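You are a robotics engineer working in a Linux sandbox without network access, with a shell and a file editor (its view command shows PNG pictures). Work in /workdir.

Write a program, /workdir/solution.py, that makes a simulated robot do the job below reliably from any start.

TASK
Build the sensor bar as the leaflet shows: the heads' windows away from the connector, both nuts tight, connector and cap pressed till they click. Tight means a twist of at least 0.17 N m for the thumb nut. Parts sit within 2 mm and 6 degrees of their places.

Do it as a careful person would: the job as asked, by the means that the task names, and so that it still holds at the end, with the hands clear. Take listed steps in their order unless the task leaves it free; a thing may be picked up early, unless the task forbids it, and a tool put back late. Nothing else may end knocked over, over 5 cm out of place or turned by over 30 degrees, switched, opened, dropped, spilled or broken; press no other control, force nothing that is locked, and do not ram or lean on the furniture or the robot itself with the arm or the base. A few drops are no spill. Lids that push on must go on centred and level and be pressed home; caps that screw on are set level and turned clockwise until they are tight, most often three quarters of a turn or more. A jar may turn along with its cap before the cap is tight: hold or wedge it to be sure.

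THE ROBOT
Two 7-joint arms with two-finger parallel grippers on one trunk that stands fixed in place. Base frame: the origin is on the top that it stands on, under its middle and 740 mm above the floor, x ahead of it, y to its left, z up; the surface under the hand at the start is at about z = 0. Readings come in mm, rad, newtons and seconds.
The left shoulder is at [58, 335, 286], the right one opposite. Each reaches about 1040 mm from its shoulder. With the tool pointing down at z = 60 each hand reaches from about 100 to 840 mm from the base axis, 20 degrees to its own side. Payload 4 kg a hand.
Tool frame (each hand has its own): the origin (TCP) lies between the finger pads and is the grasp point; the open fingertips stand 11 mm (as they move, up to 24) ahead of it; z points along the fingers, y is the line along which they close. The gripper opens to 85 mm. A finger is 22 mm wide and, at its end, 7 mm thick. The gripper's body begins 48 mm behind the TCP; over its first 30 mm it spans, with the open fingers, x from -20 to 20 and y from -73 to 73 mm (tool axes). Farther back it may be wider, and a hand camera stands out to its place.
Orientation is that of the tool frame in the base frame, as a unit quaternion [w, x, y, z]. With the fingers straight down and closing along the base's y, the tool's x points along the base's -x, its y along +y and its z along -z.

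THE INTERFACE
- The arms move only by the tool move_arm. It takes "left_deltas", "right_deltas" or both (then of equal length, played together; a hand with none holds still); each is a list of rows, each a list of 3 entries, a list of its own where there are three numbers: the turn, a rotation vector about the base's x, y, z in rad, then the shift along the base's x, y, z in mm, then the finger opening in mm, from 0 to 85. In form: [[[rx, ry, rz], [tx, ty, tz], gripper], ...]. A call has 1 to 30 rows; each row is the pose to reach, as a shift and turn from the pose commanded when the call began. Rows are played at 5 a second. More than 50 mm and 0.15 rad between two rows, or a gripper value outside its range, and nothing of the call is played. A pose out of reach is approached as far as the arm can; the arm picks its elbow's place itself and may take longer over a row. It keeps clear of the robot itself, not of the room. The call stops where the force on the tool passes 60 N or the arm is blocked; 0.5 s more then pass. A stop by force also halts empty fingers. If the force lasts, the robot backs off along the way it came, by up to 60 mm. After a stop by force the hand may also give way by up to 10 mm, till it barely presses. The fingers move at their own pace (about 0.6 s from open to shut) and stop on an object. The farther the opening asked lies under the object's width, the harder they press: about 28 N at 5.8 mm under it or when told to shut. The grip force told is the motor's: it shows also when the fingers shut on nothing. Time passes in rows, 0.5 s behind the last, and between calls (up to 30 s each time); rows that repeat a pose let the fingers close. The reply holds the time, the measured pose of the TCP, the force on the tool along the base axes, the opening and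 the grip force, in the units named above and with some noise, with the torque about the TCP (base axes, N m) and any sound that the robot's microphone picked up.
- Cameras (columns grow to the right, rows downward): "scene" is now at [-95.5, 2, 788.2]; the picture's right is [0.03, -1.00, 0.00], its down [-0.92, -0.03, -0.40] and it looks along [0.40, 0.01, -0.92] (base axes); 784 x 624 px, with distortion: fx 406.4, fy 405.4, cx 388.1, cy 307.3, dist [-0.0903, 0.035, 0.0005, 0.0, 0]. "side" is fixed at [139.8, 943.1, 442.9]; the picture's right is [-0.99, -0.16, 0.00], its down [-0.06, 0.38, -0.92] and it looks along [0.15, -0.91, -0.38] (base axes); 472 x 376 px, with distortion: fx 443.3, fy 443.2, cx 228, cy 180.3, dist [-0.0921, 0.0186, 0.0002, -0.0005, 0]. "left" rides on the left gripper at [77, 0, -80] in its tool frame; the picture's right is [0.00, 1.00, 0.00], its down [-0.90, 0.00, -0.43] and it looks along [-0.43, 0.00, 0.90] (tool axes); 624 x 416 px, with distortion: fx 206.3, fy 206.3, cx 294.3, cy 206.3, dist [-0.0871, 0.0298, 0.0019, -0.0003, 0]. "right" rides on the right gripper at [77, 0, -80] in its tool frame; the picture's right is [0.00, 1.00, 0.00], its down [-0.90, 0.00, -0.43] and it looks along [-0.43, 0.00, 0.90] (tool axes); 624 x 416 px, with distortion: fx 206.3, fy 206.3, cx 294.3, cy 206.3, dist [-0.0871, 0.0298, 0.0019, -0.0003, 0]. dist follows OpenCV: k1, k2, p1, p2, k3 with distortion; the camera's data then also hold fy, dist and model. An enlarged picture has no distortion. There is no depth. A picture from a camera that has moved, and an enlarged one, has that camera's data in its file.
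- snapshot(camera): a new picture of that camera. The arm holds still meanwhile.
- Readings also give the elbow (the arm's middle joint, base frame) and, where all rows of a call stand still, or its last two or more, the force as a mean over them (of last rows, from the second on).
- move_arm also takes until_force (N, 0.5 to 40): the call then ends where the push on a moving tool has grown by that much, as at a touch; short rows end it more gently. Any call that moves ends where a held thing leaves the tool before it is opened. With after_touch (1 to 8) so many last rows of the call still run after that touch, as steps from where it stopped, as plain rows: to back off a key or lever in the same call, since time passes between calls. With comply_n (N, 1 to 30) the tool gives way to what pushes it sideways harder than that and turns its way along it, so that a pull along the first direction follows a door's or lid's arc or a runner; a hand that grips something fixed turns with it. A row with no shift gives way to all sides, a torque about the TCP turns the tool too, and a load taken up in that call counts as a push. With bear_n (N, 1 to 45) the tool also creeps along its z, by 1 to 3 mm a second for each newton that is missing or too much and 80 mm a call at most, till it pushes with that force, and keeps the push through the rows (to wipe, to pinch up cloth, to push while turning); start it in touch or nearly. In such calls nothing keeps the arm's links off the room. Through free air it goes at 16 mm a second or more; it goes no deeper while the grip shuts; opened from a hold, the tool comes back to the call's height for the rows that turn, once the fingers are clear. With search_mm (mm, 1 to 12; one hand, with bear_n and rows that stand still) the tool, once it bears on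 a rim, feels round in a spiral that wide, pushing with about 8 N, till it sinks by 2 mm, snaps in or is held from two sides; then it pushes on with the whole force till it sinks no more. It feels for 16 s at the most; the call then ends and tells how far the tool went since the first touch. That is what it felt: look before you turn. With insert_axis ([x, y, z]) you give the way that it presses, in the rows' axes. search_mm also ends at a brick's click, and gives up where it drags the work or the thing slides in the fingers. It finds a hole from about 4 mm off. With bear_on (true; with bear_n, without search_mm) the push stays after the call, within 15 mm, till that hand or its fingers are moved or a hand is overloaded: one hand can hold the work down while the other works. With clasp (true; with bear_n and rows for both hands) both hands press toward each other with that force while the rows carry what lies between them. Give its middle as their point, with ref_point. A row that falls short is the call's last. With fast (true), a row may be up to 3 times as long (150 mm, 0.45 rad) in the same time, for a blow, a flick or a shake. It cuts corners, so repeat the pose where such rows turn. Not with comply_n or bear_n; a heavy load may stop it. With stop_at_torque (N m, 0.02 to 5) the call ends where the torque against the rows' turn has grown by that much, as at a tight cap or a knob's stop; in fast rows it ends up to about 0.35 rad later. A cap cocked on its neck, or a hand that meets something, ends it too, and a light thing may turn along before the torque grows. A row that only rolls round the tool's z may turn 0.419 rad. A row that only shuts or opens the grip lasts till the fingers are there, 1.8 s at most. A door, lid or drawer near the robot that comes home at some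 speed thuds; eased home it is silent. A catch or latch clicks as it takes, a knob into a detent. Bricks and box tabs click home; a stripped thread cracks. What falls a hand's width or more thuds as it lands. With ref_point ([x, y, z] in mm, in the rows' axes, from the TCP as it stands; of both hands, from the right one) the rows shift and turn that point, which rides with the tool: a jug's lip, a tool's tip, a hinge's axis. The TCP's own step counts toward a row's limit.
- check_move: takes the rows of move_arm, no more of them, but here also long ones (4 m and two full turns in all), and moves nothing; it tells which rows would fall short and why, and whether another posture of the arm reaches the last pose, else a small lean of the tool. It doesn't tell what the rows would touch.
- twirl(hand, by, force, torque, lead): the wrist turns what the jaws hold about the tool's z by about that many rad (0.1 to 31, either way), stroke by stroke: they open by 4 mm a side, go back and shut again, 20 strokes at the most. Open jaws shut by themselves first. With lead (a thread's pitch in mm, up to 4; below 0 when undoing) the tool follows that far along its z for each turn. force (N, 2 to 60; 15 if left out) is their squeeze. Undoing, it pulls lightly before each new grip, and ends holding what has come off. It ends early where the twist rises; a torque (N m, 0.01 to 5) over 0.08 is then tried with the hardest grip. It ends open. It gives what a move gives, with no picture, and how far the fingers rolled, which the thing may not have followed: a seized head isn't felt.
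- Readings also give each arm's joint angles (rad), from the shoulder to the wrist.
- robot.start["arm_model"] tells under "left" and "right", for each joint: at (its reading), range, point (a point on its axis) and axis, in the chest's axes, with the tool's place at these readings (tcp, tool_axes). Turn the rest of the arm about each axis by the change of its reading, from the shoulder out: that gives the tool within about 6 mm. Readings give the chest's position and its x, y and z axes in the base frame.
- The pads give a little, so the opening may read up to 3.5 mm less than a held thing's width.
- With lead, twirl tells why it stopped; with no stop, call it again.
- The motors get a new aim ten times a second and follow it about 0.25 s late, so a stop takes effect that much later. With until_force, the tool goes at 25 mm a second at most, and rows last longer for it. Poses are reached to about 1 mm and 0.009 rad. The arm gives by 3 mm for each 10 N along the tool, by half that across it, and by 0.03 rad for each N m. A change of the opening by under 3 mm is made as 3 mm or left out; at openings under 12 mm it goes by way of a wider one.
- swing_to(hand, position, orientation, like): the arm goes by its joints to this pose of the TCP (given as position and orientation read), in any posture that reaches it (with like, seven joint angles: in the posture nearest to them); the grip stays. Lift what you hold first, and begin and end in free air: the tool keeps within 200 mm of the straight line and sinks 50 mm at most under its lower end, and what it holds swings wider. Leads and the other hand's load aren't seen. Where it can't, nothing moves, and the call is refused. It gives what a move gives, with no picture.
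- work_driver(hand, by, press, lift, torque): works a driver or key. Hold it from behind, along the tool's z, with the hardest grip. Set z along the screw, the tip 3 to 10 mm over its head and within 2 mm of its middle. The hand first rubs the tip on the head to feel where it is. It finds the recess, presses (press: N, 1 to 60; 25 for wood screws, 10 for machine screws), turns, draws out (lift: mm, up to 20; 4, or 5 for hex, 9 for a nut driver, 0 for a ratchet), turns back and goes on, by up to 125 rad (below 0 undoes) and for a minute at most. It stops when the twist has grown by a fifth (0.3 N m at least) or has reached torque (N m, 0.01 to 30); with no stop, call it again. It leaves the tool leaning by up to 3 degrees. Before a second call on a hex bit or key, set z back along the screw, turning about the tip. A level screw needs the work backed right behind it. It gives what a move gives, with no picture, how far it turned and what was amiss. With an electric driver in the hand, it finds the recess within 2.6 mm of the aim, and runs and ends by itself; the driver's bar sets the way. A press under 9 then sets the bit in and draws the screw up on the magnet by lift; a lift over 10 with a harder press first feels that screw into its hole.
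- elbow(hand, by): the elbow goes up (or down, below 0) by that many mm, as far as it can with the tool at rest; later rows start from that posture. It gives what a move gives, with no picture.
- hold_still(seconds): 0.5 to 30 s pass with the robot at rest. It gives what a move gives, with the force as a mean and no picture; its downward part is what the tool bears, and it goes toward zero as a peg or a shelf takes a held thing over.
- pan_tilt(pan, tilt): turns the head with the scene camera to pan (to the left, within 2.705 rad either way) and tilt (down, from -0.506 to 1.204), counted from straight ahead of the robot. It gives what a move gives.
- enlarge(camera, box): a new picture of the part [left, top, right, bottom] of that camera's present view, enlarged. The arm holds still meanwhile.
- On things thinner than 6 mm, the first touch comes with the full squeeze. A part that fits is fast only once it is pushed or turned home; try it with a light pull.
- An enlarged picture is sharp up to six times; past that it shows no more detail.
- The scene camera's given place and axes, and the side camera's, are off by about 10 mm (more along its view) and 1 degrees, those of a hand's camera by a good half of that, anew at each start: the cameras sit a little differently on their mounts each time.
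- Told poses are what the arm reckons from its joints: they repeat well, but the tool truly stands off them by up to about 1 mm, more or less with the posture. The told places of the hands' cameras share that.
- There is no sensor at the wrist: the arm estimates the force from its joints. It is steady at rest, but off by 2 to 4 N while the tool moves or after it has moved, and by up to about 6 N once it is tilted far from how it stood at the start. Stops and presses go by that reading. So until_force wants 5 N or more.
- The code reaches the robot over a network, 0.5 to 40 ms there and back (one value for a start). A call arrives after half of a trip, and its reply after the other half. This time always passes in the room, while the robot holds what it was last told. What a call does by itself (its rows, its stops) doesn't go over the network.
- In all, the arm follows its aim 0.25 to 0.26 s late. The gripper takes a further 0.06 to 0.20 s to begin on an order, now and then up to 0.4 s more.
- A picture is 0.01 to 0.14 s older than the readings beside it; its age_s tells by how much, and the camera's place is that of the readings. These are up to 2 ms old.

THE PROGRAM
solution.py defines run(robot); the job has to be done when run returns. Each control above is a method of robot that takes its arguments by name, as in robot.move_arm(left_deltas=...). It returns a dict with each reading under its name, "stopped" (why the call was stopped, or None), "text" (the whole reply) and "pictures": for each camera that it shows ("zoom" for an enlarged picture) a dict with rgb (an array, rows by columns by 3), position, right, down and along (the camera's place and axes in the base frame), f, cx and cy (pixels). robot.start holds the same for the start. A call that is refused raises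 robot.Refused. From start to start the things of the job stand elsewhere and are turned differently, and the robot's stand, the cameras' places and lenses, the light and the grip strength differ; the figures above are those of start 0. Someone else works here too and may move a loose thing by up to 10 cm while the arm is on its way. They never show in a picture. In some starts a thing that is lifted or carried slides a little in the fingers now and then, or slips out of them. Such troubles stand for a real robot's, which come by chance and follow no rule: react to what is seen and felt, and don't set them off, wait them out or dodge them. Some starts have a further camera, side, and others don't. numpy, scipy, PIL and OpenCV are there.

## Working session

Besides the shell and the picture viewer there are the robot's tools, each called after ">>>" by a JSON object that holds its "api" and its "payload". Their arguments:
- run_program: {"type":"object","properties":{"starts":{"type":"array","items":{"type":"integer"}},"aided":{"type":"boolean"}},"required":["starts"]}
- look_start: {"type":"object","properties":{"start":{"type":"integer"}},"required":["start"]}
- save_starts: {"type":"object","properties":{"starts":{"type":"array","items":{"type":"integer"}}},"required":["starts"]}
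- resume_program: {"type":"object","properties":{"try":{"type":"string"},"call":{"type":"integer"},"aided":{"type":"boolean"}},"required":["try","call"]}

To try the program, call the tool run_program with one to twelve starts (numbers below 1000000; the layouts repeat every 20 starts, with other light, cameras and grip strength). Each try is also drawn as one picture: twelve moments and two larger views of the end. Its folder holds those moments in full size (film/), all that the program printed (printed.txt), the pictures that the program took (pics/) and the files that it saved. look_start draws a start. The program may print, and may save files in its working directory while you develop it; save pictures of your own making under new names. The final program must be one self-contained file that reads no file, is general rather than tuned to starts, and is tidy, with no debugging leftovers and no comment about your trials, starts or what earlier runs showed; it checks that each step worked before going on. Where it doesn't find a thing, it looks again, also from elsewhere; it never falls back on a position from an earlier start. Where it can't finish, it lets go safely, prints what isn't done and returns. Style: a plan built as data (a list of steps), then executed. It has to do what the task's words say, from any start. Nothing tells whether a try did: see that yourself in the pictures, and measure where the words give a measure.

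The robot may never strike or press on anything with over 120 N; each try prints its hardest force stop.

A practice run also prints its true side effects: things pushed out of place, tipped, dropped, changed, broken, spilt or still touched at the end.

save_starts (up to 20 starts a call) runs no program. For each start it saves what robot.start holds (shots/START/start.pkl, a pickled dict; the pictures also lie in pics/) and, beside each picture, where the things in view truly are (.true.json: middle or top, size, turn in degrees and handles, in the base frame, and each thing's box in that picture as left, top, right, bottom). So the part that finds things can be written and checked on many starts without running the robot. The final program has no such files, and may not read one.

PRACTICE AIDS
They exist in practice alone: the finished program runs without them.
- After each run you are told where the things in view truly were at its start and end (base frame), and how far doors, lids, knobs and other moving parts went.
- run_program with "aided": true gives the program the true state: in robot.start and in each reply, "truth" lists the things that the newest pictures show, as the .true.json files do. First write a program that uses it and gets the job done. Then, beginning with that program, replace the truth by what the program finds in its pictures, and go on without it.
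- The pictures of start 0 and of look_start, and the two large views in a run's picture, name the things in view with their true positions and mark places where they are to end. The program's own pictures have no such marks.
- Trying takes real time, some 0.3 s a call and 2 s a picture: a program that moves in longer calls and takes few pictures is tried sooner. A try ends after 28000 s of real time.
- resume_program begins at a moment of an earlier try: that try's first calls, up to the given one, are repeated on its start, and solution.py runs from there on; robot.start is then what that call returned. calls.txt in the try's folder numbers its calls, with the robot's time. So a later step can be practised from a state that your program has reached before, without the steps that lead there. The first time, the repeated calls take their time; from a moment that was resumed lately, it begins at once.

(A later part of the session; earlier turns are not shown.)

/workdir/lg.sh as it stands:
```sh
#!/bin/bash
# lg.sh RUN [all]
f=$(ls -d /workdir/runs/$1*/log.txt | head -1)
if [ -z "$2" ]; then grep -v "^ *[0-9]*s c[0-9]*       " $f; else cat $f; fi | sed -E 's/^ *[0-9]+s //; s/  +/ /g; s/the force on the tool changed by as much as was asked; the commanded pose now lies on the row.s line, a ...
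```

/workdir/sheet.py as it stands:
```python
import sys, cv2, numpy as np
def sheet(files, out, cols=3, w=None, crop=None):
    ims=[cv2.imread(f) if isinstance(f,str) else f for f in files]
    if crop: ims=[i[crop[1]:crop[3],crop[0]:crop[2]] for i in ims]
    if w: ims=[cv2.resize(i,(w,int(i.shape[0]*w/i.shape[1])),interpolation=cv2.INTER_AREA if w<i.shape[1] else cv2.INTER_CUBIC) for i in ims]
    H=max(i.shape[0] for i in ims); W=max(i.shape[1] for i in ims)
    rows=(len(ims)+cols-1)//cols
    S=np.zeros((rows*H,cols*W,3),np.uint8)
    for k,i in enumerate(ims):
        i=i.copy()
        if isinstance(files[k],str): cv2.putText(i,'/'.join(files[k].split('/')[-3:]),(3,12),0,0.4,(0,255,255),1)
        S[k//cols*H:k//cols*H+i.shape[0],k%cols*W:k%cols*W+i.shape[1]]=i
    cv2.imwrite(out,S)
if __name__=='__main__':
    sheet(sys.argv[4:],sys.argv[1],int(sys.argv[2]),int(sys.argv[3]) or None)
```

View /workdir/v/a.png

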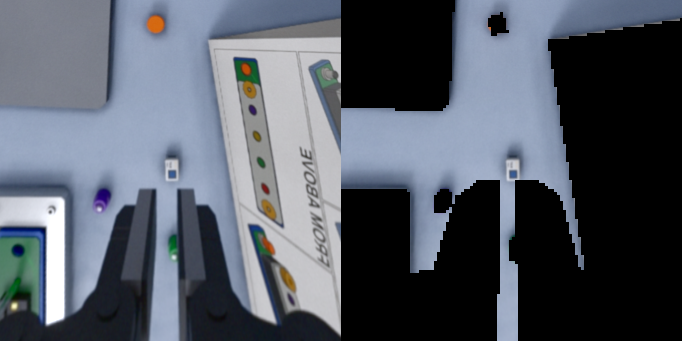

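```bash
cd /workdir && ./lg.sh 030_start210 | awk '/STEP 5/{p=1} p' | grep -v "tray\|update.*lens\|update cap" | head -100 | cut -c1-150; grep "search connector" runs/030_start210/log.txt | head -1
```

```text
c211 STEP 5 connector
c218 fit 82 evidence score 0.41 sup 0.40 [-0.96 -0.33 -0.07] [ 0. 0. -0.01]
c218 fit 83 evidence score 0.48 sup 0.46 [ 1.95 -0. -0.02] [-0. -0.02 -0. ]
c218 fit 84 evidence score 0.67 sup 0.81 [ 0.05 -0.24 -0.1 ] [-0.04 0.01 -1.49]
c218 fit 85 evidence score 0.62 sup 0.69 [-0.95 2.35 -0.07] [ 0.04 0.02 -1.08]
c218 fit 86 evidence score 0.53 sup 0.56 [-2.39 0.94 0.01] [-0.01 -0. 4.59]
c218 update connector 0.56 [366.43 -58.84 9.5 ] yaw 175.0 tilt 90.0
c219 fit 87 evidence score 0.58 sup 0.80 [-0.74 0.51 -0.06] [ 0.02 -0. 0.44]
c219 search connector [365.63 -58.21 9.5 ] yaw 175.4 tilt 90.0
c219 fit 88 evidence score 0.58 sup 0.80 [ 0.06 -0.11 -0.06] [ 0.02 -0. 0.08]
c219 update connector 0.80 [365.63 -58.21 9.5 ] yaw 175.4 tilt 90.0
c219 fit 89 refine score 0.58 sup 0.80 [ 0.06 -0.11 -0.06] [ 0.02 -0. 0.08]
c219 fit 90 refine score 0.58 sup 0.80 [-0.78 0.76 -2.23] [-0.62 3.54 0.37]
c224 fit 91 refine score 0.58 sup 0.79 [-0.45 -0.81 -0. ] [ 0.05 -0. 0.36]
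c224 fit 92 refine score 0.53 sup 0.78 [0.11 0.21 0.02] [ 1.17 -1.09 -1.06]
c228 take connector right [368.49 -72.49 25.28] yaw -4.6 tilt 180.0 w 28.0 op 38.0 cost -2.9
c233 fit 93 measure_load score 0.53 sup 0.60 [-0.22 -0.45 -0.01] [ 0. 0.02 -0. ]
c233 fit 94 measure_load score 0.53 sup 0.60 [ 0.04 -0.48 -2.66] [ 0. 0.03 -0. ]
c233 fit 95 measure_load score 0.54 sup 0.61 [-0.46 -0.42 2.67] [ 0. 0.01 -0. ]
c233 fit 96 measure_load score 0.32 sup 0.32 [-0.31 -0.17 3.03] [ 0. 0. -0.]
c233 fit 97 measure_load score 0.19 sup 0.16 [-0.15 0.09 1.46] [-0. -0. 0.]
c233 fit 98 measure_load score 0.56 sup 0.65 [ 0.04 -0.61 -0.13] [-1.15 0.21 -0.04]
c233 fit 99 measure_load score 0.56 sup 0.65 [ 0.04 -0.61 -0.13] [-1.15 0.17 -0.05]
c233 fit 100 measure_load score 0.57 sup 0.65 [ 0.04 -0.61 -0.14] [-1.15 0.15 -0.04]
c233 fit 101 measure_load score 0.56 sup 0.65 [ 0.05 -0.61 -0.12] [-1.14 0.17 -0.04]
c233 fit 102 measure_load score 0.56 sup 0.65 [ 0.03 -0.61 -0.15] [-1.15 0.16 -0.04]
c233 fit 103 measure_load score 0.57 sup 0.66 [-0.25 -0.59 3.48] [-1.22 0.08 -0.01]
c233 fit 104 measure_load score 0.57 sup 0.65 [-0.24 -0.59 3.5 ] [-1.22 0.05 -0.01]
c233 fit 105 measure_load score 0.57 sup 0.66 [-0.26 -0.58 3.47] [-1.22 0.03 -0.01]
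c233 fit 106 measure_load score 0.56 sup 0.65 [-0.22 -0.59 3.53] [-1.21 0.1 -0.01]
c233 fit 107 measure_load score 0.57 sup 0.66 [-0.27 -0.58 3.44] [-1.23 0.02 -0.01]
c233 fit 108 measure_load score 0.30 sup 0.30 [-0.84 0.02 1.43] [ 0.54 0.04 -1.13]
c233 fit 109 measure_load score 0.27 sup 0.26 [-0.48 0.03 0.7 ] [ 0.55 0.03 -1.09]
c233 fit 110 measure_load score 0.28 sup 0.27 [-0.49 0.03 0.72] [ 0.56 -0.03 -1.13]
c233 fit 111 measure_load score 0.27 sup 0.25 [-0.47 0.03 0.73] [ 0.58 0.03 -1.06]
c233 fit 112 measure_load score 0.27 sup 0.26 [-0.46 0.02 0.72] [ 0.52 0.02 -1.1 ]
c233 fit 113 measure_load score 0.36 sup 0.40 [ 1.13 -0.04 0.53] [ 1.43 -0.04 -0.71]
c233 fit 114 measure_load score 0.36 sup 0.40 [ 1.14 -0.05 0.54] [ 1.43 -0.04 -0.7 ]
c233 fit 115 measure_load score 0.36 sup 0.40 [ 1.15 -0.04 0.52] [ 1.44 -0.05 -0.7 ]
c233 fit 116 measure_load score 0.36 sup 0.40 [ 1.14 -0.04 0.55] [ 1.42 -0.04 -0.7 ]
c233 fit 117 measure_load score 0.36 sup 0.40 [ 1.13 -0.04 0.52] [ 1.44 -0.06 -0.69]
c233 fit 118 measure_load score 0.57 sup 0.66 [ 4.36 -0.57 3.02] [-1.29 0.06 0.06]
c233 fit 119 measure_load score 0.57 sup 0.66 [ 4.36 -0.57 3.02] [-1.29 0.03 0.06]
c233 fit 120 measure_load score 0.57 sup 0.66 [ 4.34 -0.57 3. ] [-1.29 0.04 0.07]
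c233 fit 121 measure_load score 0.57 sup 0.66 [ 4.37 -0.57 3.05] [-1.29 0.08 0.06]
c233 fit 122 measure_load score 0.57 sup 0.66 [ 4.33 -0.57 2.97] [-1.3 -0. 0.06]
c233 fit 123 measure_load score 0.57 sup 0.66 [ 3.6 -0.53 6.05] [-1.45 0.08 0.11]
c233 fit 124 measure_load score 0.57 sup 0.66 [ 3.59 -0.53 6.05] [-1.45 0.08 0.11]
c233 fit 125 measure_load score 0.57 sup 0.66 [ 3.59 -0.53 6.04] [-1.45 0.12 0.12]
c233 fit 126 measure_load score 0.57 sup 0.66 [ 3.59 -0.53 6.06] [-1.45 0.09 0.12]
c233 fit 127 measure_load score 0.57 sup 0.66 [ 3.62 -0.53 6.07] [-1.44 0.16 0.12]
c233 fit 128 measure_load score 0.27 sup 0.25 [-0.14 -0.26 -0.42] [ 0.99 -0.06 -1.27]
c233 fit 129 measure_load score 0.25 sup 0.22 [ 0.42 -0.28 -0.57] [ 0.9 -0.05 -1.17]
c233 fit 130 measure_load score 0.25 sup 0.21 [ 0.55 -0.29 -0.54] [ 0.88 -0.09 -1.18]
c233 fit 131 measure_load score 0.25 sup 0.22 [ 0.31 -0.27 -0.61] [ 0.94 -0.05 -1.22]
c233 fit 132 measure_load score 0.27 sup 0.24 [-0.03 -0.25 -0.59] [ 1. -0.06 -1.28]
c233 fit 133 measure_load score 0.25 sup 0.22 [-0.92 -0.17 1.65] [ 0.79 -0.11 -1.05]
c233 fit 134 measure_load score 0.25 sup 0.22 [-0.94 -0.17 1.63] [ 0.78 -0.13 -1.05]
c233 fit 135 measure_load score 0.26 sup 0.22 [-0.94 -0.17 1.65] [ 0.77 -0.08 -1.04]
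c233 fit 136 measure_load score 0.25 sup 0.22 [-0.93 -0.17 1.64] [ 0.77 -0.15 -1.06]
c233 fit 137 measure_load score 0.26 sup 0.23 [-1.28 -0.15 1.69] [ 0.82 -0.01 -1.12]
c233 fit 138 measure_load score 0.18 sup 0.13 [-1.2 0. 1.07] [ 0.65 -0.02 -0.94]
c233 fit 139 measure_load score 0.17 sup 0.12 [-1.21 0. 1.11] [ 0.66 -0. -0.94]
c233 fit 140 measure_load score 0.18 sup 0.12 [-1.21 -0.01 0.98] [ 0.66 -0.03 -0.93]
c233 fit 141 measure_load score 0.17 sup 0.12 [-1.22 0.01 1.15] [ 0.67 -0.01 -0.92]
c233 fit 142 measure_load score 0.16 sup 0.10 [-1.15 -0.01 0.57] [ 0.65 -0.1 -0.87]
c233 measure_load [ 4.01 -13.55 -16.21] yaw 0.0 tilt 90.0
c240 fit 143 evidence score 0.33 sup 0.34 [-2.81 -3.73 -0. ] [-0. -0. 2.44]
c240 search connector [180.06 106.28 9.5 ] yaw 10.0 tilt 90.0
c240 fit 144 evidence score 0.39 sup 0.41 [ 0.23 0. -0.02] [ 0.01 0. -0.68]
c240 search connector [200.67 -43.47 21.8 ] yaw 137.9 tilt 90.0
c240 fit 145 evidence score 0.33 sup 0.35 [ 1.78 -1.44 -0.02] [ 0.01 -0.01 5.1 ]
c240 update connector 0.00 [180. 109.93 9.5 ] yaw -180.0 tilt 90.0
c241 fit 146 evidence score 0.12 sup -0.11 [-0.02 -0.4 -0.01] [-0.01 0. -6. ]
c241 search connector 
c241 search connector [179.93 105.73 9.5 ] yaw 9.3 tilt 90.0
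c241 fit 147 evidence score 0.26 sup 0.23 [ 0.07 -0.02 -0.01] [ 0.03 0. -0.18]
c241 update connector 0.00 [180. 109.93 9.5 ] yaw -180.0 tilt 90.0
c241 fit 148 refine score 0.12 sup -0.11 [-0.02 -0.4 -0.01] [-0.01 0. -6. ]
c241 fit 149 refine score 0.12 sup -0.11 [-0.87 -0.25 -1.36] [0.02 0.1 2.72]
c243 fit 150 evidence score 0.28 sup 0.27 [ 1.2 -3.25 -0.02] [ 0.01 -0. -7.08]
c243 search connector [181.85 98.45 0. ] yaw 0.0 tilt 0.0
c243 fit 151 evidence score 0.29 sup 0.29 [-0.34 -1.73 -0.01] [-0.01 -0.01 -0.08]
c243 search connector [206.58 -41.24 21.8 ] yaw 161.2 tilt 90.0
c243 fit 152 evidence score 0.35 sup 0.36 [ 0.06 0. -0. ] [ 0.01 -0. 0.2 ]
c243 update connector 0.00 [180. 109.93 9.5 ] yaw -180.0 tilt 90.0
c244 fit 153 evidence score 0.20 sup 0.11 [-0.85 -2.5 0.01] [-0. 0. 8.43]
c244 search connector 
c244 search connector [180.24 104.19 9.5 ] yaw 1.7 tilt 90.0
c244 fit 154 evidence score 0.29 sup 0.27 [0.94 0.45 0.01] [0. 0. 6.15]
c244 update connector 0.00 [180. 109.93 9.5 ] yaw -180.0 tilt 90.0
c244 fit 155 refine score 0.20 sup 0.11 [-0.85 -2.5 0.01] [-0. 0. 8.43]
c244 fit 156 refine score 0.24 sup 0.18 [-0.7 -0.92 -1.9 ] [-9.73 -1.3 4.48]
c246 search connector [202.65 -46.17 21.5 ] yaw 140.3 tilt 90.0; [179.44 106.11 9.5 ] yaw 11.0 tilt 90.0
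c248 fit 157 evidence score 0.59 sup 0.48 [ 0.03 -0.9 0. ] [ 0.03 -0.03 0.04]
c248 fit 158 evidence score 0.57 sup 0.69 [ 0.69 1.33 -0.09] [0. 0. 0.7]
c248 update nut 0.69 [207.28 -41.48 0. ] yaw 0.4 tilt 0.0
c248 fit 159 evidence score 0.59 sup 0.72 [ 1.08 -0.37 -0.1 ] [-0. 0. -0.24]
c248 update nut 0.72 [ 202.89 -115.63 0. ] yaw -0.2 tilt 0.0
c248 fit 160 evidence score 0.31 sup 0.31 [ 3.75 -1.45 -0.01] [ 0. -0. 3.88]
 179s c56 search connector [366.43 -58.84   9.5 ] yaw 175.0 tilt 90.0
```

```bash
cd /workdir && sed -i 's/| sed -E/| grep -v "fit.*measure_load" | sed -E/' lg.sh; ls runs/030_start210/fit_14* runs/030_start210/fit_155*| tr '\n' ' '; python3 sheet.py v/a.jpg 2 800 runs/030_start210/fit_148_refine.jpg runs/030_start210/fit_155_refine.jpg runs/030_start210/fit_089_refine.jpg runs/030_start210/fit_093*
```

```text
runs/030_start210/fit_140_measure_load.jpg runs/030_start210/fit_141_measure_load.jpg runs/030_start210/fit_142_measure_load.jpg runs/030_start210/fit_148_refine.jpg runs/030_start210/fit_149_refine.jpg runs/030_start210/fit_155_refine.jpg 
```

View /workdir/v/a.jpg

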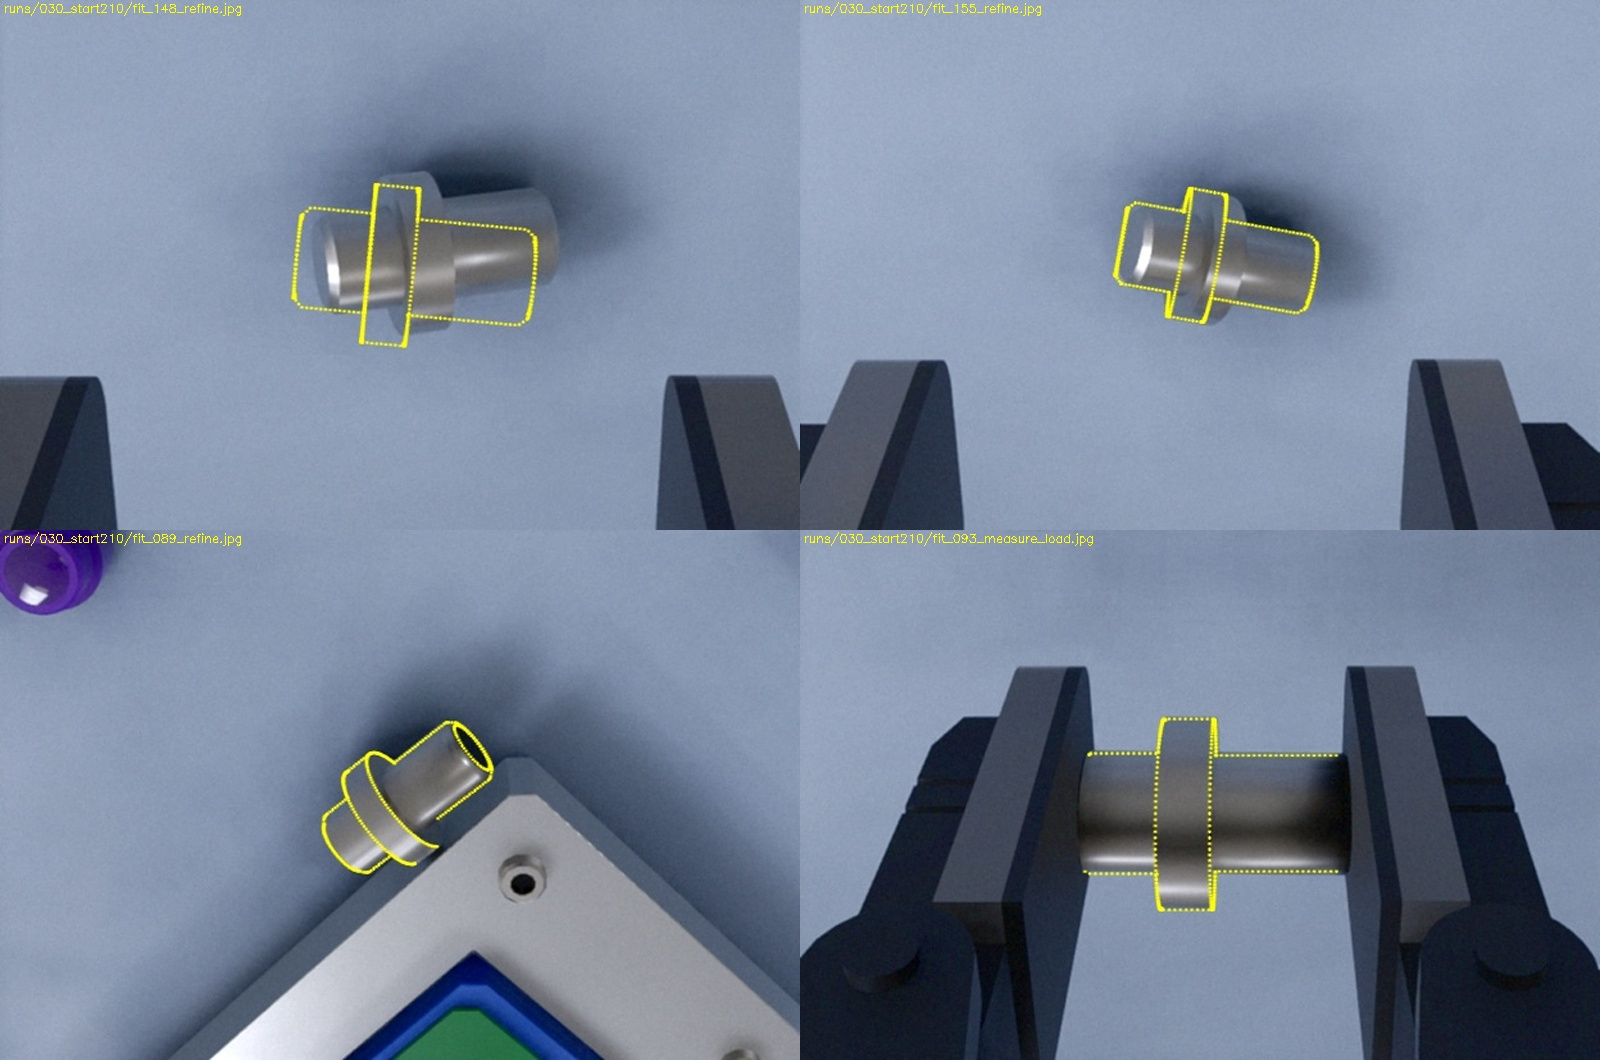

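```bash
cd /workdir && ./lg.sh 030_start213 | awk '/STEP 6/{p=1} p' | grep -v "evidence" | head -32 | cut -c1-150; for r in 207 201; do ./lg.sh 030_start$r all | awk '/STEP 9/{p=1} /TROUBLE/{if(p)exit} p' | grep -v "evidence\|update\|search\|refine" | tail -22| cut -c1-170; done
```

```text
c329 STEP 6 baffle
c336 update baffle 0.75 [463.21 254.46 0. ] yaw 85.0 tilt 0.0
c337 search baffle [462.15 254.99 0. ] yaw 84.9 tilt 0.0
c337 update baffle 0.65 [462.15 254.99 0. ] yaw 84.9 tilt 0.0
c337 fit 130 refine score 0.70 sup 0.65 [-0.03 0. 0.03] [ 0.01 -0.01 -0.01]
c337 fit 131 refine score 0.71 sup 0.66 [-0.33 0.02 -1.79] [-0.18 -1.78 -0.01]
c342 fit 132 refine score 0.74 sup 1.01 [0.17 0.08 0.7 ] [-0.1 -0.03 0.01]
c342 fit 133 refine score 0.75 sup 1.03 [ 0.21 -0.01 0.27] [ 0.09 -0.58 -0.01]
c346 take baffle left [462.15 254.99 26.52] yaw 84.9 tilt 180.0 w 40.0 op 50.0 cost -7.7
c352 measure_load [ -0.18 -0.16 -26.01] yaw -180.0 tilt 0.2
c352 fit 135 measure_bar score 0.50 sup 0.61 [-0.88 0. 0.74] [-0.25 -0.29 -0.17]
c355 measure_load [ -0.52 0.05 -25.96] yaw -179.9 tilt 0.5
c355 fit 137 measure_bar score 0.00 sup 0.00 [0. 0. 0.] [0. 0. 0.]
c355 !! line_up the bar isn't seen
c355 !! put_in the bar isn't seen
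c355 TROUBLE baffle the bar isn't seen
c355 == saved t355
c355 RECOVER True
c359 measure_load [ -0.37 -0.1 -26.08] yaw -179.9 tilt 0.4
c366 STEP 6 baffle
c368 update green lens 0.60 [ 168.66 -247.46 0. ] yaw -1.4 tilt 0.0
c368 update baffle 0.97 [180. -64.34 0. ] yaw 90.1 tilt 0.0
c369 search baffle [180.42 -65.83 0. ] yaw 90.2 tilt 0.0
c369 update baffle 0.87 [180.42 -65.83 0. ] yaw 90.2 tilt 0.0
c369 fit 143 refine score 0.81 sup 0.87 [ 0.01 -0.17 0.36] [-0.17 -0.03 0. ]
c369 fit 144 refine score 0.81 sup 0.87 [0.12 0.17 0.4 ] [ 0.02 -0.31 0.01]
c374 fit 145 refine score 0.84 sup 1.16 [-0.01 0.53 0.49] [-0.22 0.03 -0.01]
c374 fit 146 refine score 0.82 sup 1.14 [-0.3 0.11 0.29] [0.08 0.84 0.02]
c378 take baffle left [180.42 -65.83 26.52] yaw 90.2 tilt 180.0 w 40.0 op 50.0 cost -8.4
c382 measure_load [ 0.06 -0.13 -27.41] yaw -179.9 tilt 0.3
c382 fit 148 measure_bar score 0.69 sup 0.92 [0.1 0.3 0.12] [ 0.11 -0.3 0.27]
c385 measure_load [ -0.05 -0.19 -27.32] yaw -180.0 tilt 0.4
c465 swing_to right [ 315.9 -252.2 95.9] F [-2.3 -0.3 -0.2] op 12.8 t 805.3 
c466 measure_load [ -1.68 -0.11 -32.2 ] yaw 0.0 tilt 0.6
c467 move_arm right {'until_force': 8} [ 314.6 -251.5 88.6] F [-1.4 0.1 1.9] op 12.8 t 806.4 
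c469 measure_load [ -1.78 -0.07 -32.1 ] yaw 0.0 tilt 0.9
c469 fit 187 measure_bar score 0.79 sup 0.84 [-0.11 0.46 -0.01] [ 0.01 -0.66 -0.03]
c470 move_arm right [ 314.6 -251.4 88.7] F [-1.2 0. 2.4] op 12.8 t 807.8 
c471 move_arm right {'until_force': 8} [ 314.2 -251.7 80.1] F [-1.7 0.1 2.4] op 12.8 t 809.1 
c472 move_arm right {'until_force': 8} [ 314.6 -251.7 72.9] F [-2.5 0.2 8.8] op 12.8 t 810.8 
c474 move_arm right [ 314.1 -252.7 72.9] F [1.3 2.5 0.2] op 12.8 t 828.4 
c475 move_arm right [ 312.2 -252.9 90.9] F [-0.3 0.5 -1.2] op 12.8 t 829.5 
c476 move_arm right [ 312.6 -253.2 96.2] F [-0.5 0.6 -0.4] op 12.8 t 830.5 
c477 swing_to right [ 314. -251.6 96.1] F [-0.7 -0.2 0.2] op 12.8 t 831.4 
c478 measure_load [ -1.64 -0.13 -32.36] yaw 0.0 tilt 0.5
c479 move_arm right {'until_force': 8} [ 314.5 -251.5 88. ] F [-0.2 1.5 2. ] op 12.8 t 832.5 
c481 measure_load [ -1.79 -0.1 -32.25] yaw 0.0 tilt 0.9
c481 fit 190 measure_bar score 0.77 sup 0.83 [ 0.27 -0.41 0.38] [-0.07 -0.15 -0.05]
c482 move_arm right [ 314.7 -251.5 88.2] F [-0.4 1.4 1.8] op 12.8 t 833.8 
c483 move_arm right {'until_force': 8} [ 314.5 -252.2 80.8] F [-0.1 -0.2 1.2] op 12.8 t 834.9 
c484 move_arm right {'until_force': 8} [ 314.9 -252. 73. ] F [-1. -0.3 2.8] op 12.8 t 836.6 stopped in row 6 (right hand): TOUCH 
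c486 move_arm right [ 314. -252.9 72.9] F [1.9 2.9 1.7] op 12.8 t 854.6 
c487 move_arm right [ 313.1 -253. 91.1] F [-0.5 -0.6 -1.9] op 12.8 t 855.7 
c487 !! put_in the yellow lens doesn't go in
c471 move_arm right [314.4 48.3 88.4] F [ 1.8 -0.5 -1.7] op 12.7 t 821.0 
c473 measure_load [ -1.65 0.14 -31.72] yaw -0.0 tilt 0.8
c473 fit 214 measure_bar score 0.78 sup 0.86 [0.2 0.03 0.03] [-0.01 -0.4 -0.03]
c474 move_arm right [314.5 48.1 87.9] F [ 1.4 -0.4 -1.3] op 12.7 t 822.3 
c475 move_arm right {'until_force': 8} [314.3 47.6 79.1] F [ 1. 0.6 -0.9] op 12.7 t 823.4 
c476 move_arm right {'until_force': 8} [314.7 48.2 72.6] F [ 1.3 -0.8 4.7] op 12.7 t 825.1 
c478 move_arm right [313.8 47.2 72.5] F [0.9 1.8 3.3] op 12.7 t 842.7 
c479 move_arm right [312.5 45.1 88. ] F [ 1.9 -0.4 -3. ] op 12.7 t 843.8 
c480 move_arm right [313.4 48.4 91.4] F [ 0.6 -1.1 -0.9] op 12.7 t 844.7 
c481 move_arm right [313.5 48.3 95.3] F [ 1.2 -0.4 -1.1] op 12.7 t 845.8 
c482 swing_to right [313.5 48.4 96.4] F [ 1.5 -0.6 -0.5] op 12.7 t 846.6 
c483 measure_load [ -0.8 0.14 -32.62] yaw -0.0 tilt 0.1
c484 move_arm right {'until_force': 8} [314. 47.6 88.2] F [ 1.1 0.3 -0.6] op 12.7 t 847.7 
c486 measure_load [ -1.35 0.15 -31.99] yaw -0.0 tilt 0.7
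c486 fit 217 measure_bar score 0.80 sup 0.89 [ 0.18 -0.4 0.16] [ 0.07 -0.09 0.08]
c487 move_arm right [314. 47.9 87.6] F [ 0.6 0. -1.1] op 12.7 t 849.1 
c488 move_arm right {'until_force': 8} [313.3 46.7 79.7] F [ 1.1 1.8 -0.6] op 12.7 t 850.2 
c489 move_arm right {'until_force': 8} [314.1 47.7 72.8] F [-0.9 -0.3 4.9] op 12.7 t 851.9 
c491 move_arm right [313.7 46.9 72.7] F [2.2 3.6 1.9] op 12.7 t 869.5 
c492 move_arm right [311.7 44.5 87.5] F [ 1.1 0.6 -2.2] op 12.7 t 870.6 
c493 move_arm right [313.6 47.4 90.9] F [ 1.6 -0.3 -1. ] op 12.7 t 871.5 
c493 !! put_in the yellow lens doesn't go in
```

```bash
cd /workdir && ./lg.sh 030_start201 | awk '/STEP 5/{p=1} /STEP 6/{p=0} p' | grep -v "tray\|update.*lens\|update cap\|evidence" | head -50 | cut -c1-150; ./lg.sh 030_start210 | grep "update nut" | awk '{print $1,$4,$5,$6,$7}' | head -30 | tr '\n' ';'
```

```text
c251 STEP 5 connector
c253 update nut 0.90 [434.72 56.39 0. ] yaw -3.1 tilt 0.0
c253 search connector [422.66 9.79 9.5 ] yaw 141.3 tilt 90.0
c253 search connector [432.12 60.98 40.3 ] yaw 0.1 tilt 180.0
c253 update connector 0.60 [432.12 60.98 40.3 ] yaw 0.1 tilt 180.0
c254 search connector [432.55 60.32 40.3 ] yaw 1.6 tilt 180.0
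c254 update connector 0.47 [432.55 60.32 40.3 ] yaw 1.6 tilt 180.0
c254 fit 99 refine score 0.38 sup 0.47 [-0.29 0.08 0.01] [-0.02 0. -2.6 ]
c254 fit 100 refine score 0.62 sup 0.99 [-1.38 4.16 13.22] [-1.55 -3.78 0.27]
c259 fit 101 refine score 0.12 sup -0.00 [-0.51 2.43 -0.05] [-0. -0. -0.39]
c259 fit 102 refine score 0.14 sup 0.04 [-0.97 -5.58 -2.43] [-7.48 -3.26 0.58]
c259 !! take the connector isn't where it was
c259 TROUBLE connector the connector isn't where it was
c259 == saved t259
c259 RECOVER True
c261 STEP 5 connector
c263 update nut 0.78 [434.72 56.39 0. ] yaw -3.1 tilt 0.0
c263 update connector 0.56 [432.26 60.4 40.31] yaw -1.0 tilt 180.0
c264 search connector [437.28 64.38 40.31] yaw -2.7 tilt 180.0
c264 search connector [439.95 67.62 12.3 ] yaw -0.9 tilt 0.0
c264 update connector 0.00 [432.26 60.4 40.31] yaw -1.0 tilt 180.0
c264 fit 109 refine score 0.11 sup -0.06 [-0.3 -0.8 0.01] [-0. 0. -1.88]
c264 fit 110 refine score 0.24 sup 0.18 [2.29 4.66 8.5 ] [ 26.26 -28.16 0.17]
c266 update nut 0.77 [434.72 56.39 0. ] yaw -3.1 tilt 0.0
c266 update connector 0.56 [432.26 60.4 40.31] yaw -1.0 tilt 180.0
c267 search connector [434.3 64.67 40.31] yaw -2.1 tilt 180.0
c267 search connector [435.09 66.34 12.3 ] yaw 0.9 tilt 0.0
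c267 update connector 0.00 [432.26 60.4 40.31] yaw -1.0 tilt 180.0
c267 fit 117 refine score 0.31 sup 0.32 [2.14 4.18 0. ] [ 0.01 0.03 -2.07]
c267 fit 118 refine score 0.54 sup 0.81 [ 1.57 10.53 17.82] [-1.53 0.95 -1.89]
c269 search connector [436.26 48.17 21.8 ] yaw 5.2 tilt 90.0; [421.97 9.22 9.5 ] yaw 149.7 tilt 90.0
c271 update nut 1.23 [434.72 56.39 0. ] yaw -3.1 tilt 0.0
c271 update connector 0.52 [436.26 48.17 21.8 ] yaw 5.2 tilt 90.0
c272 search connector [435.82 66.56 40.3 ] yaw -0.0 tilt 180.0
c272 search connector [434.58 66.84 12.3 ] yaw -1.3 tilt 0.0
c272 update connector 0.00 [436.26 48.17 21.8 ] yaw 5.2 tilt 90.0
c272 fit 125 refine score 0.27 sup 0.23 [ 1.24 -0.78 0.02] [0.01 0. 3.23]
c272 fit 126 refine score 0.41 sup 0.52 [-2.27 14.27 10.17] [32.03 1.7 -5.69]
c274 update nut 0.91 [434.72 56.39 0. ] yaw -3.1 tilt 0.0
c274 search connector [422.53 10.33 9.5 ] yaw 143.4 tilt 90.0
c274 search connector [408.01 -13.89 9.5 ] yaw 150.0 tilt 90.0
c274 update connector 0.38 [421.97 9.22 9.5 ] yaw 149.7 tilt 90.0
c275 search connector [422.33 9.39 9.5 ] yaw 143.8 tilt 90.0
c275 update connector 0.70 [422.33 9.39 9.5 ] yaw 143.8 tilt 90.0
c275 fit 134 refine score 0.51 sup 0.70 [-0. -0.04 0.03] [ 0.04 -0.03 0.02]
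c275 fit 135 refine score 0.49 sup 0.66 [0.05 0.97 1.62] [1.16 0.14 0.46]
c280 fit 136 refine score 0.75 sup 1.17 [0.1 0.53 0.48] [-0.08 0.05 0.81]
c280 fit 137 refine score 0.74 sup 1.17 [-0.39 -0.54 0.17] [-0.49 -0.18 0. ]
c284 take connector left [400.05 -21.09 27.36] yaw -126.2 tilt 145.0 w 12.0 op 22.0 cost 0.6
c292 measure_load [ 20.05 0.02 -38.69] yaw 90.2 tilt 51.8
c158 0.96 [ 202.89 -115.63;c186 0.93 [ 202.89 -115.63;c248 0.69 [207.28 -41.48 0.;c248 0.72 [ 202.89 -115.63;c316 0.70 [ 202.89 -115.63;c319 0.70 [207.28 -41.48 0.;c319 0.71 [ 202.89 -115.63;c327 0.81 [207.28 -41.48 0.;c330 0.71 [207.28 -41.48 0.;c379 0.72 [207.28 -41.48 0.;c379 0.68 [ 202.89 -115.63;c389 0.75 [ 202.89 -115.63;c399 0.00 [207.28 -41.48 0.;c399 0.90 [ 202.89 -115.63;c412 0.50 [ 176.43 -106.33;c412 0.89 [ 202.89 -115.63;c415 0.75 [ 202.89 -115.63;c420 0.89 [ 202.89 -115.63;c423 0.92 [ 202.89 -115.63;c454 1.05 [ 168.3 -106.19;c454 1.12 [ 202.89 -115.63;c483 0.76 [ 168.3 -106.19;c483 0.79 [ 202.89 -115.63;c492 1.13 [ 168.3 -106.19;c492 0.94 [ 202.89 -115.63;c495 0.92 [ 168.3 -106.19;c495 0.92 [ 202.89 -115.63;c500 1.06 [ 202.89 -115.63;c503 1.24 [ 168.3 -106.19;c503 0.96 [ 202.89 -115.63;
```

```bash
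cd /workdir && wc -l src/*.py && cat src/a_head.py src/b_shapes.py
```

```text
  102 src/a_head.py
  142 src/b_shapes.py
  219 src/c_vision.py
  144 src/d_kinds.py
  259 src/e_arm.py
  106 src/f_room.py
  336 src/g_bench.py
  385 src/h_hands.py
   84 src/i_plan.py
 1777 total
"""Builds the sensor bar with two arms.

Parts are found by matching their shapes to the pictures, taken with a grasp
that is planned against what stands around, measured in the fingers, and set in
under force control. Lengths are in mm, angles in rad, poses are 4 x 4 frames.
"""
import collections
import contextlib
import copy
import functools
import itertools
import operator
import re
from dataclasses import dataclass, field, replace

import cv2
import numpy as np
from numpy.linalg import inv, norm
from scipy.ndimage import gaussian_filter1d, maximum_filter
from scipy.optimize import least_squares
from scipy.spatial import ConvexHull
from scipy.spatial.transform import Rotation

DEG = np.pi / 180


class Trouble(Exception):
    """A move or a check has failed; the step may be tried again."""


class NoWay(Trouble):
    """An arm can't get there; it has touched nothing."""


def persist(action, choices):
    """Tries an action with each of these choices till it works."""
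    for choice in choices[:-1]:
        with contextlib.suppress(Trouble):
            return action(choice)
    return action(choices[-1])


# ---------------------------------------------------------------- frames

def frame(place=(0, 0, 0), axes=None):
    pose = np.eye(4)
    pose[:3, 3] = place
    if axes is not None:
        pose[:3, :3] = axes
    return pose


def shift(x=0, y=0, z=0):
    return frame((x, y, z))


def rotation(vector):
    return cv2.Rodrigues(np.array(vector, float))[0]


def rotvec(axes):
    return Rotation.from_matrix(axes[:3, :3]).as_rotvec()


def turn(x=0, y=0, z=0):
    return frame(axes=rotation((x, y, z)))


def carry(pose, points):
    return np.asarray(points, float) @ pose[:3, :3].T + pose[:3, 3]


def nudge(pose, step):
    """The pose shifted by step[:3] and turned about its origin by step[3:]."""
    return frame(pose[:3, 3] + step[:3], rotation(step[3:]) @ pose[:3, :3])


def between(start, end):
    """The step that nudges start into end."""
    return np.r_[end[:3, 3] - start[:3, 3], rotvec(end[:3, :3] @ start[:3, :3].T)]


def apart(one, other):
    return norm(one[:3, 3] - other[:3, 3])


def angle_between(one, other):
    return norm(between(one, other)[3:])


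def heading(pose, axis=0):
    return np.arctan2(pose[1, axis], pose[0, axis])


def flattened(pose):
    """The pose with its place and heading, level on the bench."""
    return shift(*pose[:2, 3]) @ turn(z=heading(pose))


def unit(vectors):
    return vectors / (norm(vectors, axis=-1, keepdims=True) + 1e-9)


# ---------------------------------------------------------------- shapes

def tint(red, green, blue):
    """The way in colour space from grey to this colour; it counts twice as much as light."""
    colour = np.array([red, green, blue], float)
    return 2 * unit(colour - colour.mean())


ANY = np.zeros(3)
LIGHT = unit(np.ones(3))
DARK = -LIGHT
BLUE, GREEN, RED = tint(50, 80, 130), tint(50, 96, 55), tint(126, 50, 50)
YELLOW, PURPLE = tint(144, 128, 55), tint(88, 55, 112)
ORANGE, BRASS = tint(183, 103, 42), tint(137, 107, 41)
MAT = np.array([135, 150, 175])     # the bench's colour, by which pictures are balanced


def circle(radius, z, x=0, y=0, corners=32):
    angles = np.arange(corners) * 2 * np.pi / corners
    return np.c_[x + radius * np.cos(angles), y + radius * np.sin(angles), np.full(corners, z)]


def oblong(length, width, z, x=0, y=0, corner=0.01):
    a, b, c = length / 2, width / 2, corner
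    half = np.array([[a, c - b], [a, b - c], [a - c, b], [c - a, b]])
    return np.c_[np.r_[half, -half] + (x, y), np.full(8, z)]


class Solid:
    """A convex body. Its outline differs from what lies behind by `shade`."""

    def __init__(self, points, shade=None, planes=None):
        self.points, self.shade, self.planes = np.asarray(points, float), shade, planes
        if planes is None:
            self.planes = np.unique(ConvexHull(self.points).equations.round(5), axis=0)

    def moved(self, pose):
        return Solid(carry(pose, self.points), self.shade, self.planes @ inv(pose))

    def hides(self, eye, points, grown):
        """Which of the points lie behind this body, seen from the eye."""
        height = self.planes[:, :3] @ eye + self.planes[:, 3] - grown
        slope = self.planes[:, :3] @ (points - eye).T + 1e-12
        cross = -height[:, None] / slope
        enters = np.where(slope < 0, cross, 0).max(0)
        leaves = np.where(slope > 0, cross, 1).min(0)
        return enters < leaves

    def distance(self, points):
        """How far outside the points are, at least."""
        return (self.planes[:, :3] @ points.T + self.planes[:, 3:]).max(0)


def slab(length, width, low, high, shade=None, x=0, y=0, corner=0.01):
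    return Solid(np.r_[oblong(length, width, low, x, y, corner),
                       oblong(length, width, high, x, y, corner)], shade)


def lathed(rings, shade=None, x=0, y=0):
    return Solid(np.concatenate([circle(radius, z, x, y) for z, radius in rings]), shade)


def box_creases(length, width, low, high):
    corners = np.array(list(itertools.product((-1, 1), repeat=3)))
    half, middle = np.array([length, width, high - low]) / 2, (0, 0, (low + high) / 2)
    return [(np.array([a, b]) * half + middle, np.diag(a)[a == b])
            for a, b in itertools.combinations(corners, 2) if (a == b).sum() == 2]


@dataclass
class Shape:
    """Convex bodies with the lines that show on them."""
    solids: list
    marks: list = field(default_factory=list)       # closed lines, with their inside's shade
    creases: list = field(default_factory=list)     # fine lines, with the normals of their faces

    def moved(self, pose):
        return Shape([solid.moved(pose) for solid in self.solids],
                     [(carry(pose, line), shade) for line, shade in self.marks],
                     [(carry(pose, line), normals @ pose[:3, :3].T) for line, normals in self.creases])

    def __add__(self, other):
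        return Shape(self.solids + other.solids, self.marks + other.marks, self.creases + other.creases)

    def points(self):
        return np.concatenate([solid.points for solid in self.solids])

    def girth(self):
        """About the length of its outline."""
        return 3 * np.ptp(self.points, axis=0).max()


# The bar's frame: x along it toward the connector, from midway between the studs.
STUDS, SEATS, POCKETS, SOCKET = (-82, 82), (-54, -18, 18, 54), (-50, -14, 22, 58), 110
BASE_TOP, STUD_TOP, PITCH = 19, 60, 1

JIG = Shape(
    [slab(280, 80, 0, 15, x=15, corner=3),
     Solid(np.r_[oblong(224.6, 46.4, 15, 15), oblong(222, 44, BASE_TOP, 15, corner=3)], unit(BLUE / 2 + DARK))]
    + [lathed([(BASE_TOP, 3), (STUD_TOP - 2, 3), (STUD_TOP, 2)], x=x) for x in STUDS],
    [(circle(1.95, 18, 15 + x, y), DARK) for x in (-128, 128) for y in (-28, 28)]
    + [(circle(6.3, BASE_TOP, SOCKET), DARK), (oblong(280, 80, 15, 15, corner=3), ANY)])
TRAY = Shape([slab(220, 170, 0, 15, -BLUE, corner=6), slab(190, 8, 15, 19, y=-58)],
             [(circle(6.5, 15, 30, 58), DARK)])
RACK = Shape([slab(148, 88, -12, 0)])       # what board and cover each lie on
LEAFLET = Shape([slab(420, 297, -2, 0, LIGHT, y=148.5).moved(shift(z=6) @ turn(x=60 * DEG)),
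                 Solid([(x, y, z) for x in (-209, 209) for y, z in ((3, 0), (150, 258), (193, 0))])])
BOARD = Shape(
    [slab(214, 40, 0, 2, GREEN, x=15, corner=3), slab(143.6, 26, 2, 10.3, -GREEN, corner=1)],
    [(circle(3.3, 2, x), -GREEN) for x in STUDS] + [(circle(6.25, 2, SOCKET), -GREEN)]
    + [(oblong(23.4, 15.4, 10.3, x), DARK) for x in POCKETS])
BAFFLE = Shape(
    [slab(184, 40, 0, 24, DARK, corner=3)],
    [(circle(3.5, 24, x), DARK) for x in STUDS] + [(circle(9, 24, x), ANY) for x in SEATS])
COVER = Shape(
    [slab(184, 40, 0, 8, ANY, corner=3)],
    [(circle(3.5, 8, x), DARK) for x in STUDS] + [(circle(7.25, 8, x), ANY) for x in SEATS])
HEAD = Shape(
    [Solid(np.concatenate([oblong(19.9, 11.9, z) for z in (0, 10)]
                          + [oblong(21, 13, z, corner=0.55) for z in (0.55, 9.45)]), ANY)],
    [(oblong(8.85, 8.25, 10.1, -4), DARK), (oblong(6.25, 5.8, 10.1, -4), unit(BLUE / 2 + LIGHT)),
     (oblong(7.5, 6.3, 10.1, 5.55, -2.45), ANY)],
    box_creases(20.5, 12.5, 0.25, 9.8))
CONNECTOR = Shape(
    [lathed([(0, 5), (1, 6), (8.5, 6)], -BLUE), lathed([(8.5, 9.5), (13.6, 9.5)], -BLUE),
     lathed([(13.6, 5.8), (27, 5.8), (28, 5)], -BLUE)],
    [(circle(4.5, 28), DARK)],
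    [(circle(radius, z), np.zeros((0, 3))) for z, radius in ((0, 5), (8.5, 9.5), (13.6, 9.5))])
NUT = Shape(
    [lathed([(2.8, 11.6), (14, 11.6)], BRASS), lathed([(0, 7), (2.8, 7)])],
    [(circle(3.55, 14), DARK)],
    [(circle(11.6, 14), np.zeros((0, 3)))])
CAP = Shape([lathed([(0, 8.5), (13, 8.5), (14, 7.6)], ORANGE)], [(circle(6.3, 0)[::-1], DARK)])


def lens_shape(shade):
    return Shape([lathed([(0, 8.1), (8.5, 8.1)], shade),
                  lathed([(8.5, 6.6), (15.1, 6.6), (16, 5.7)], shade)])
```

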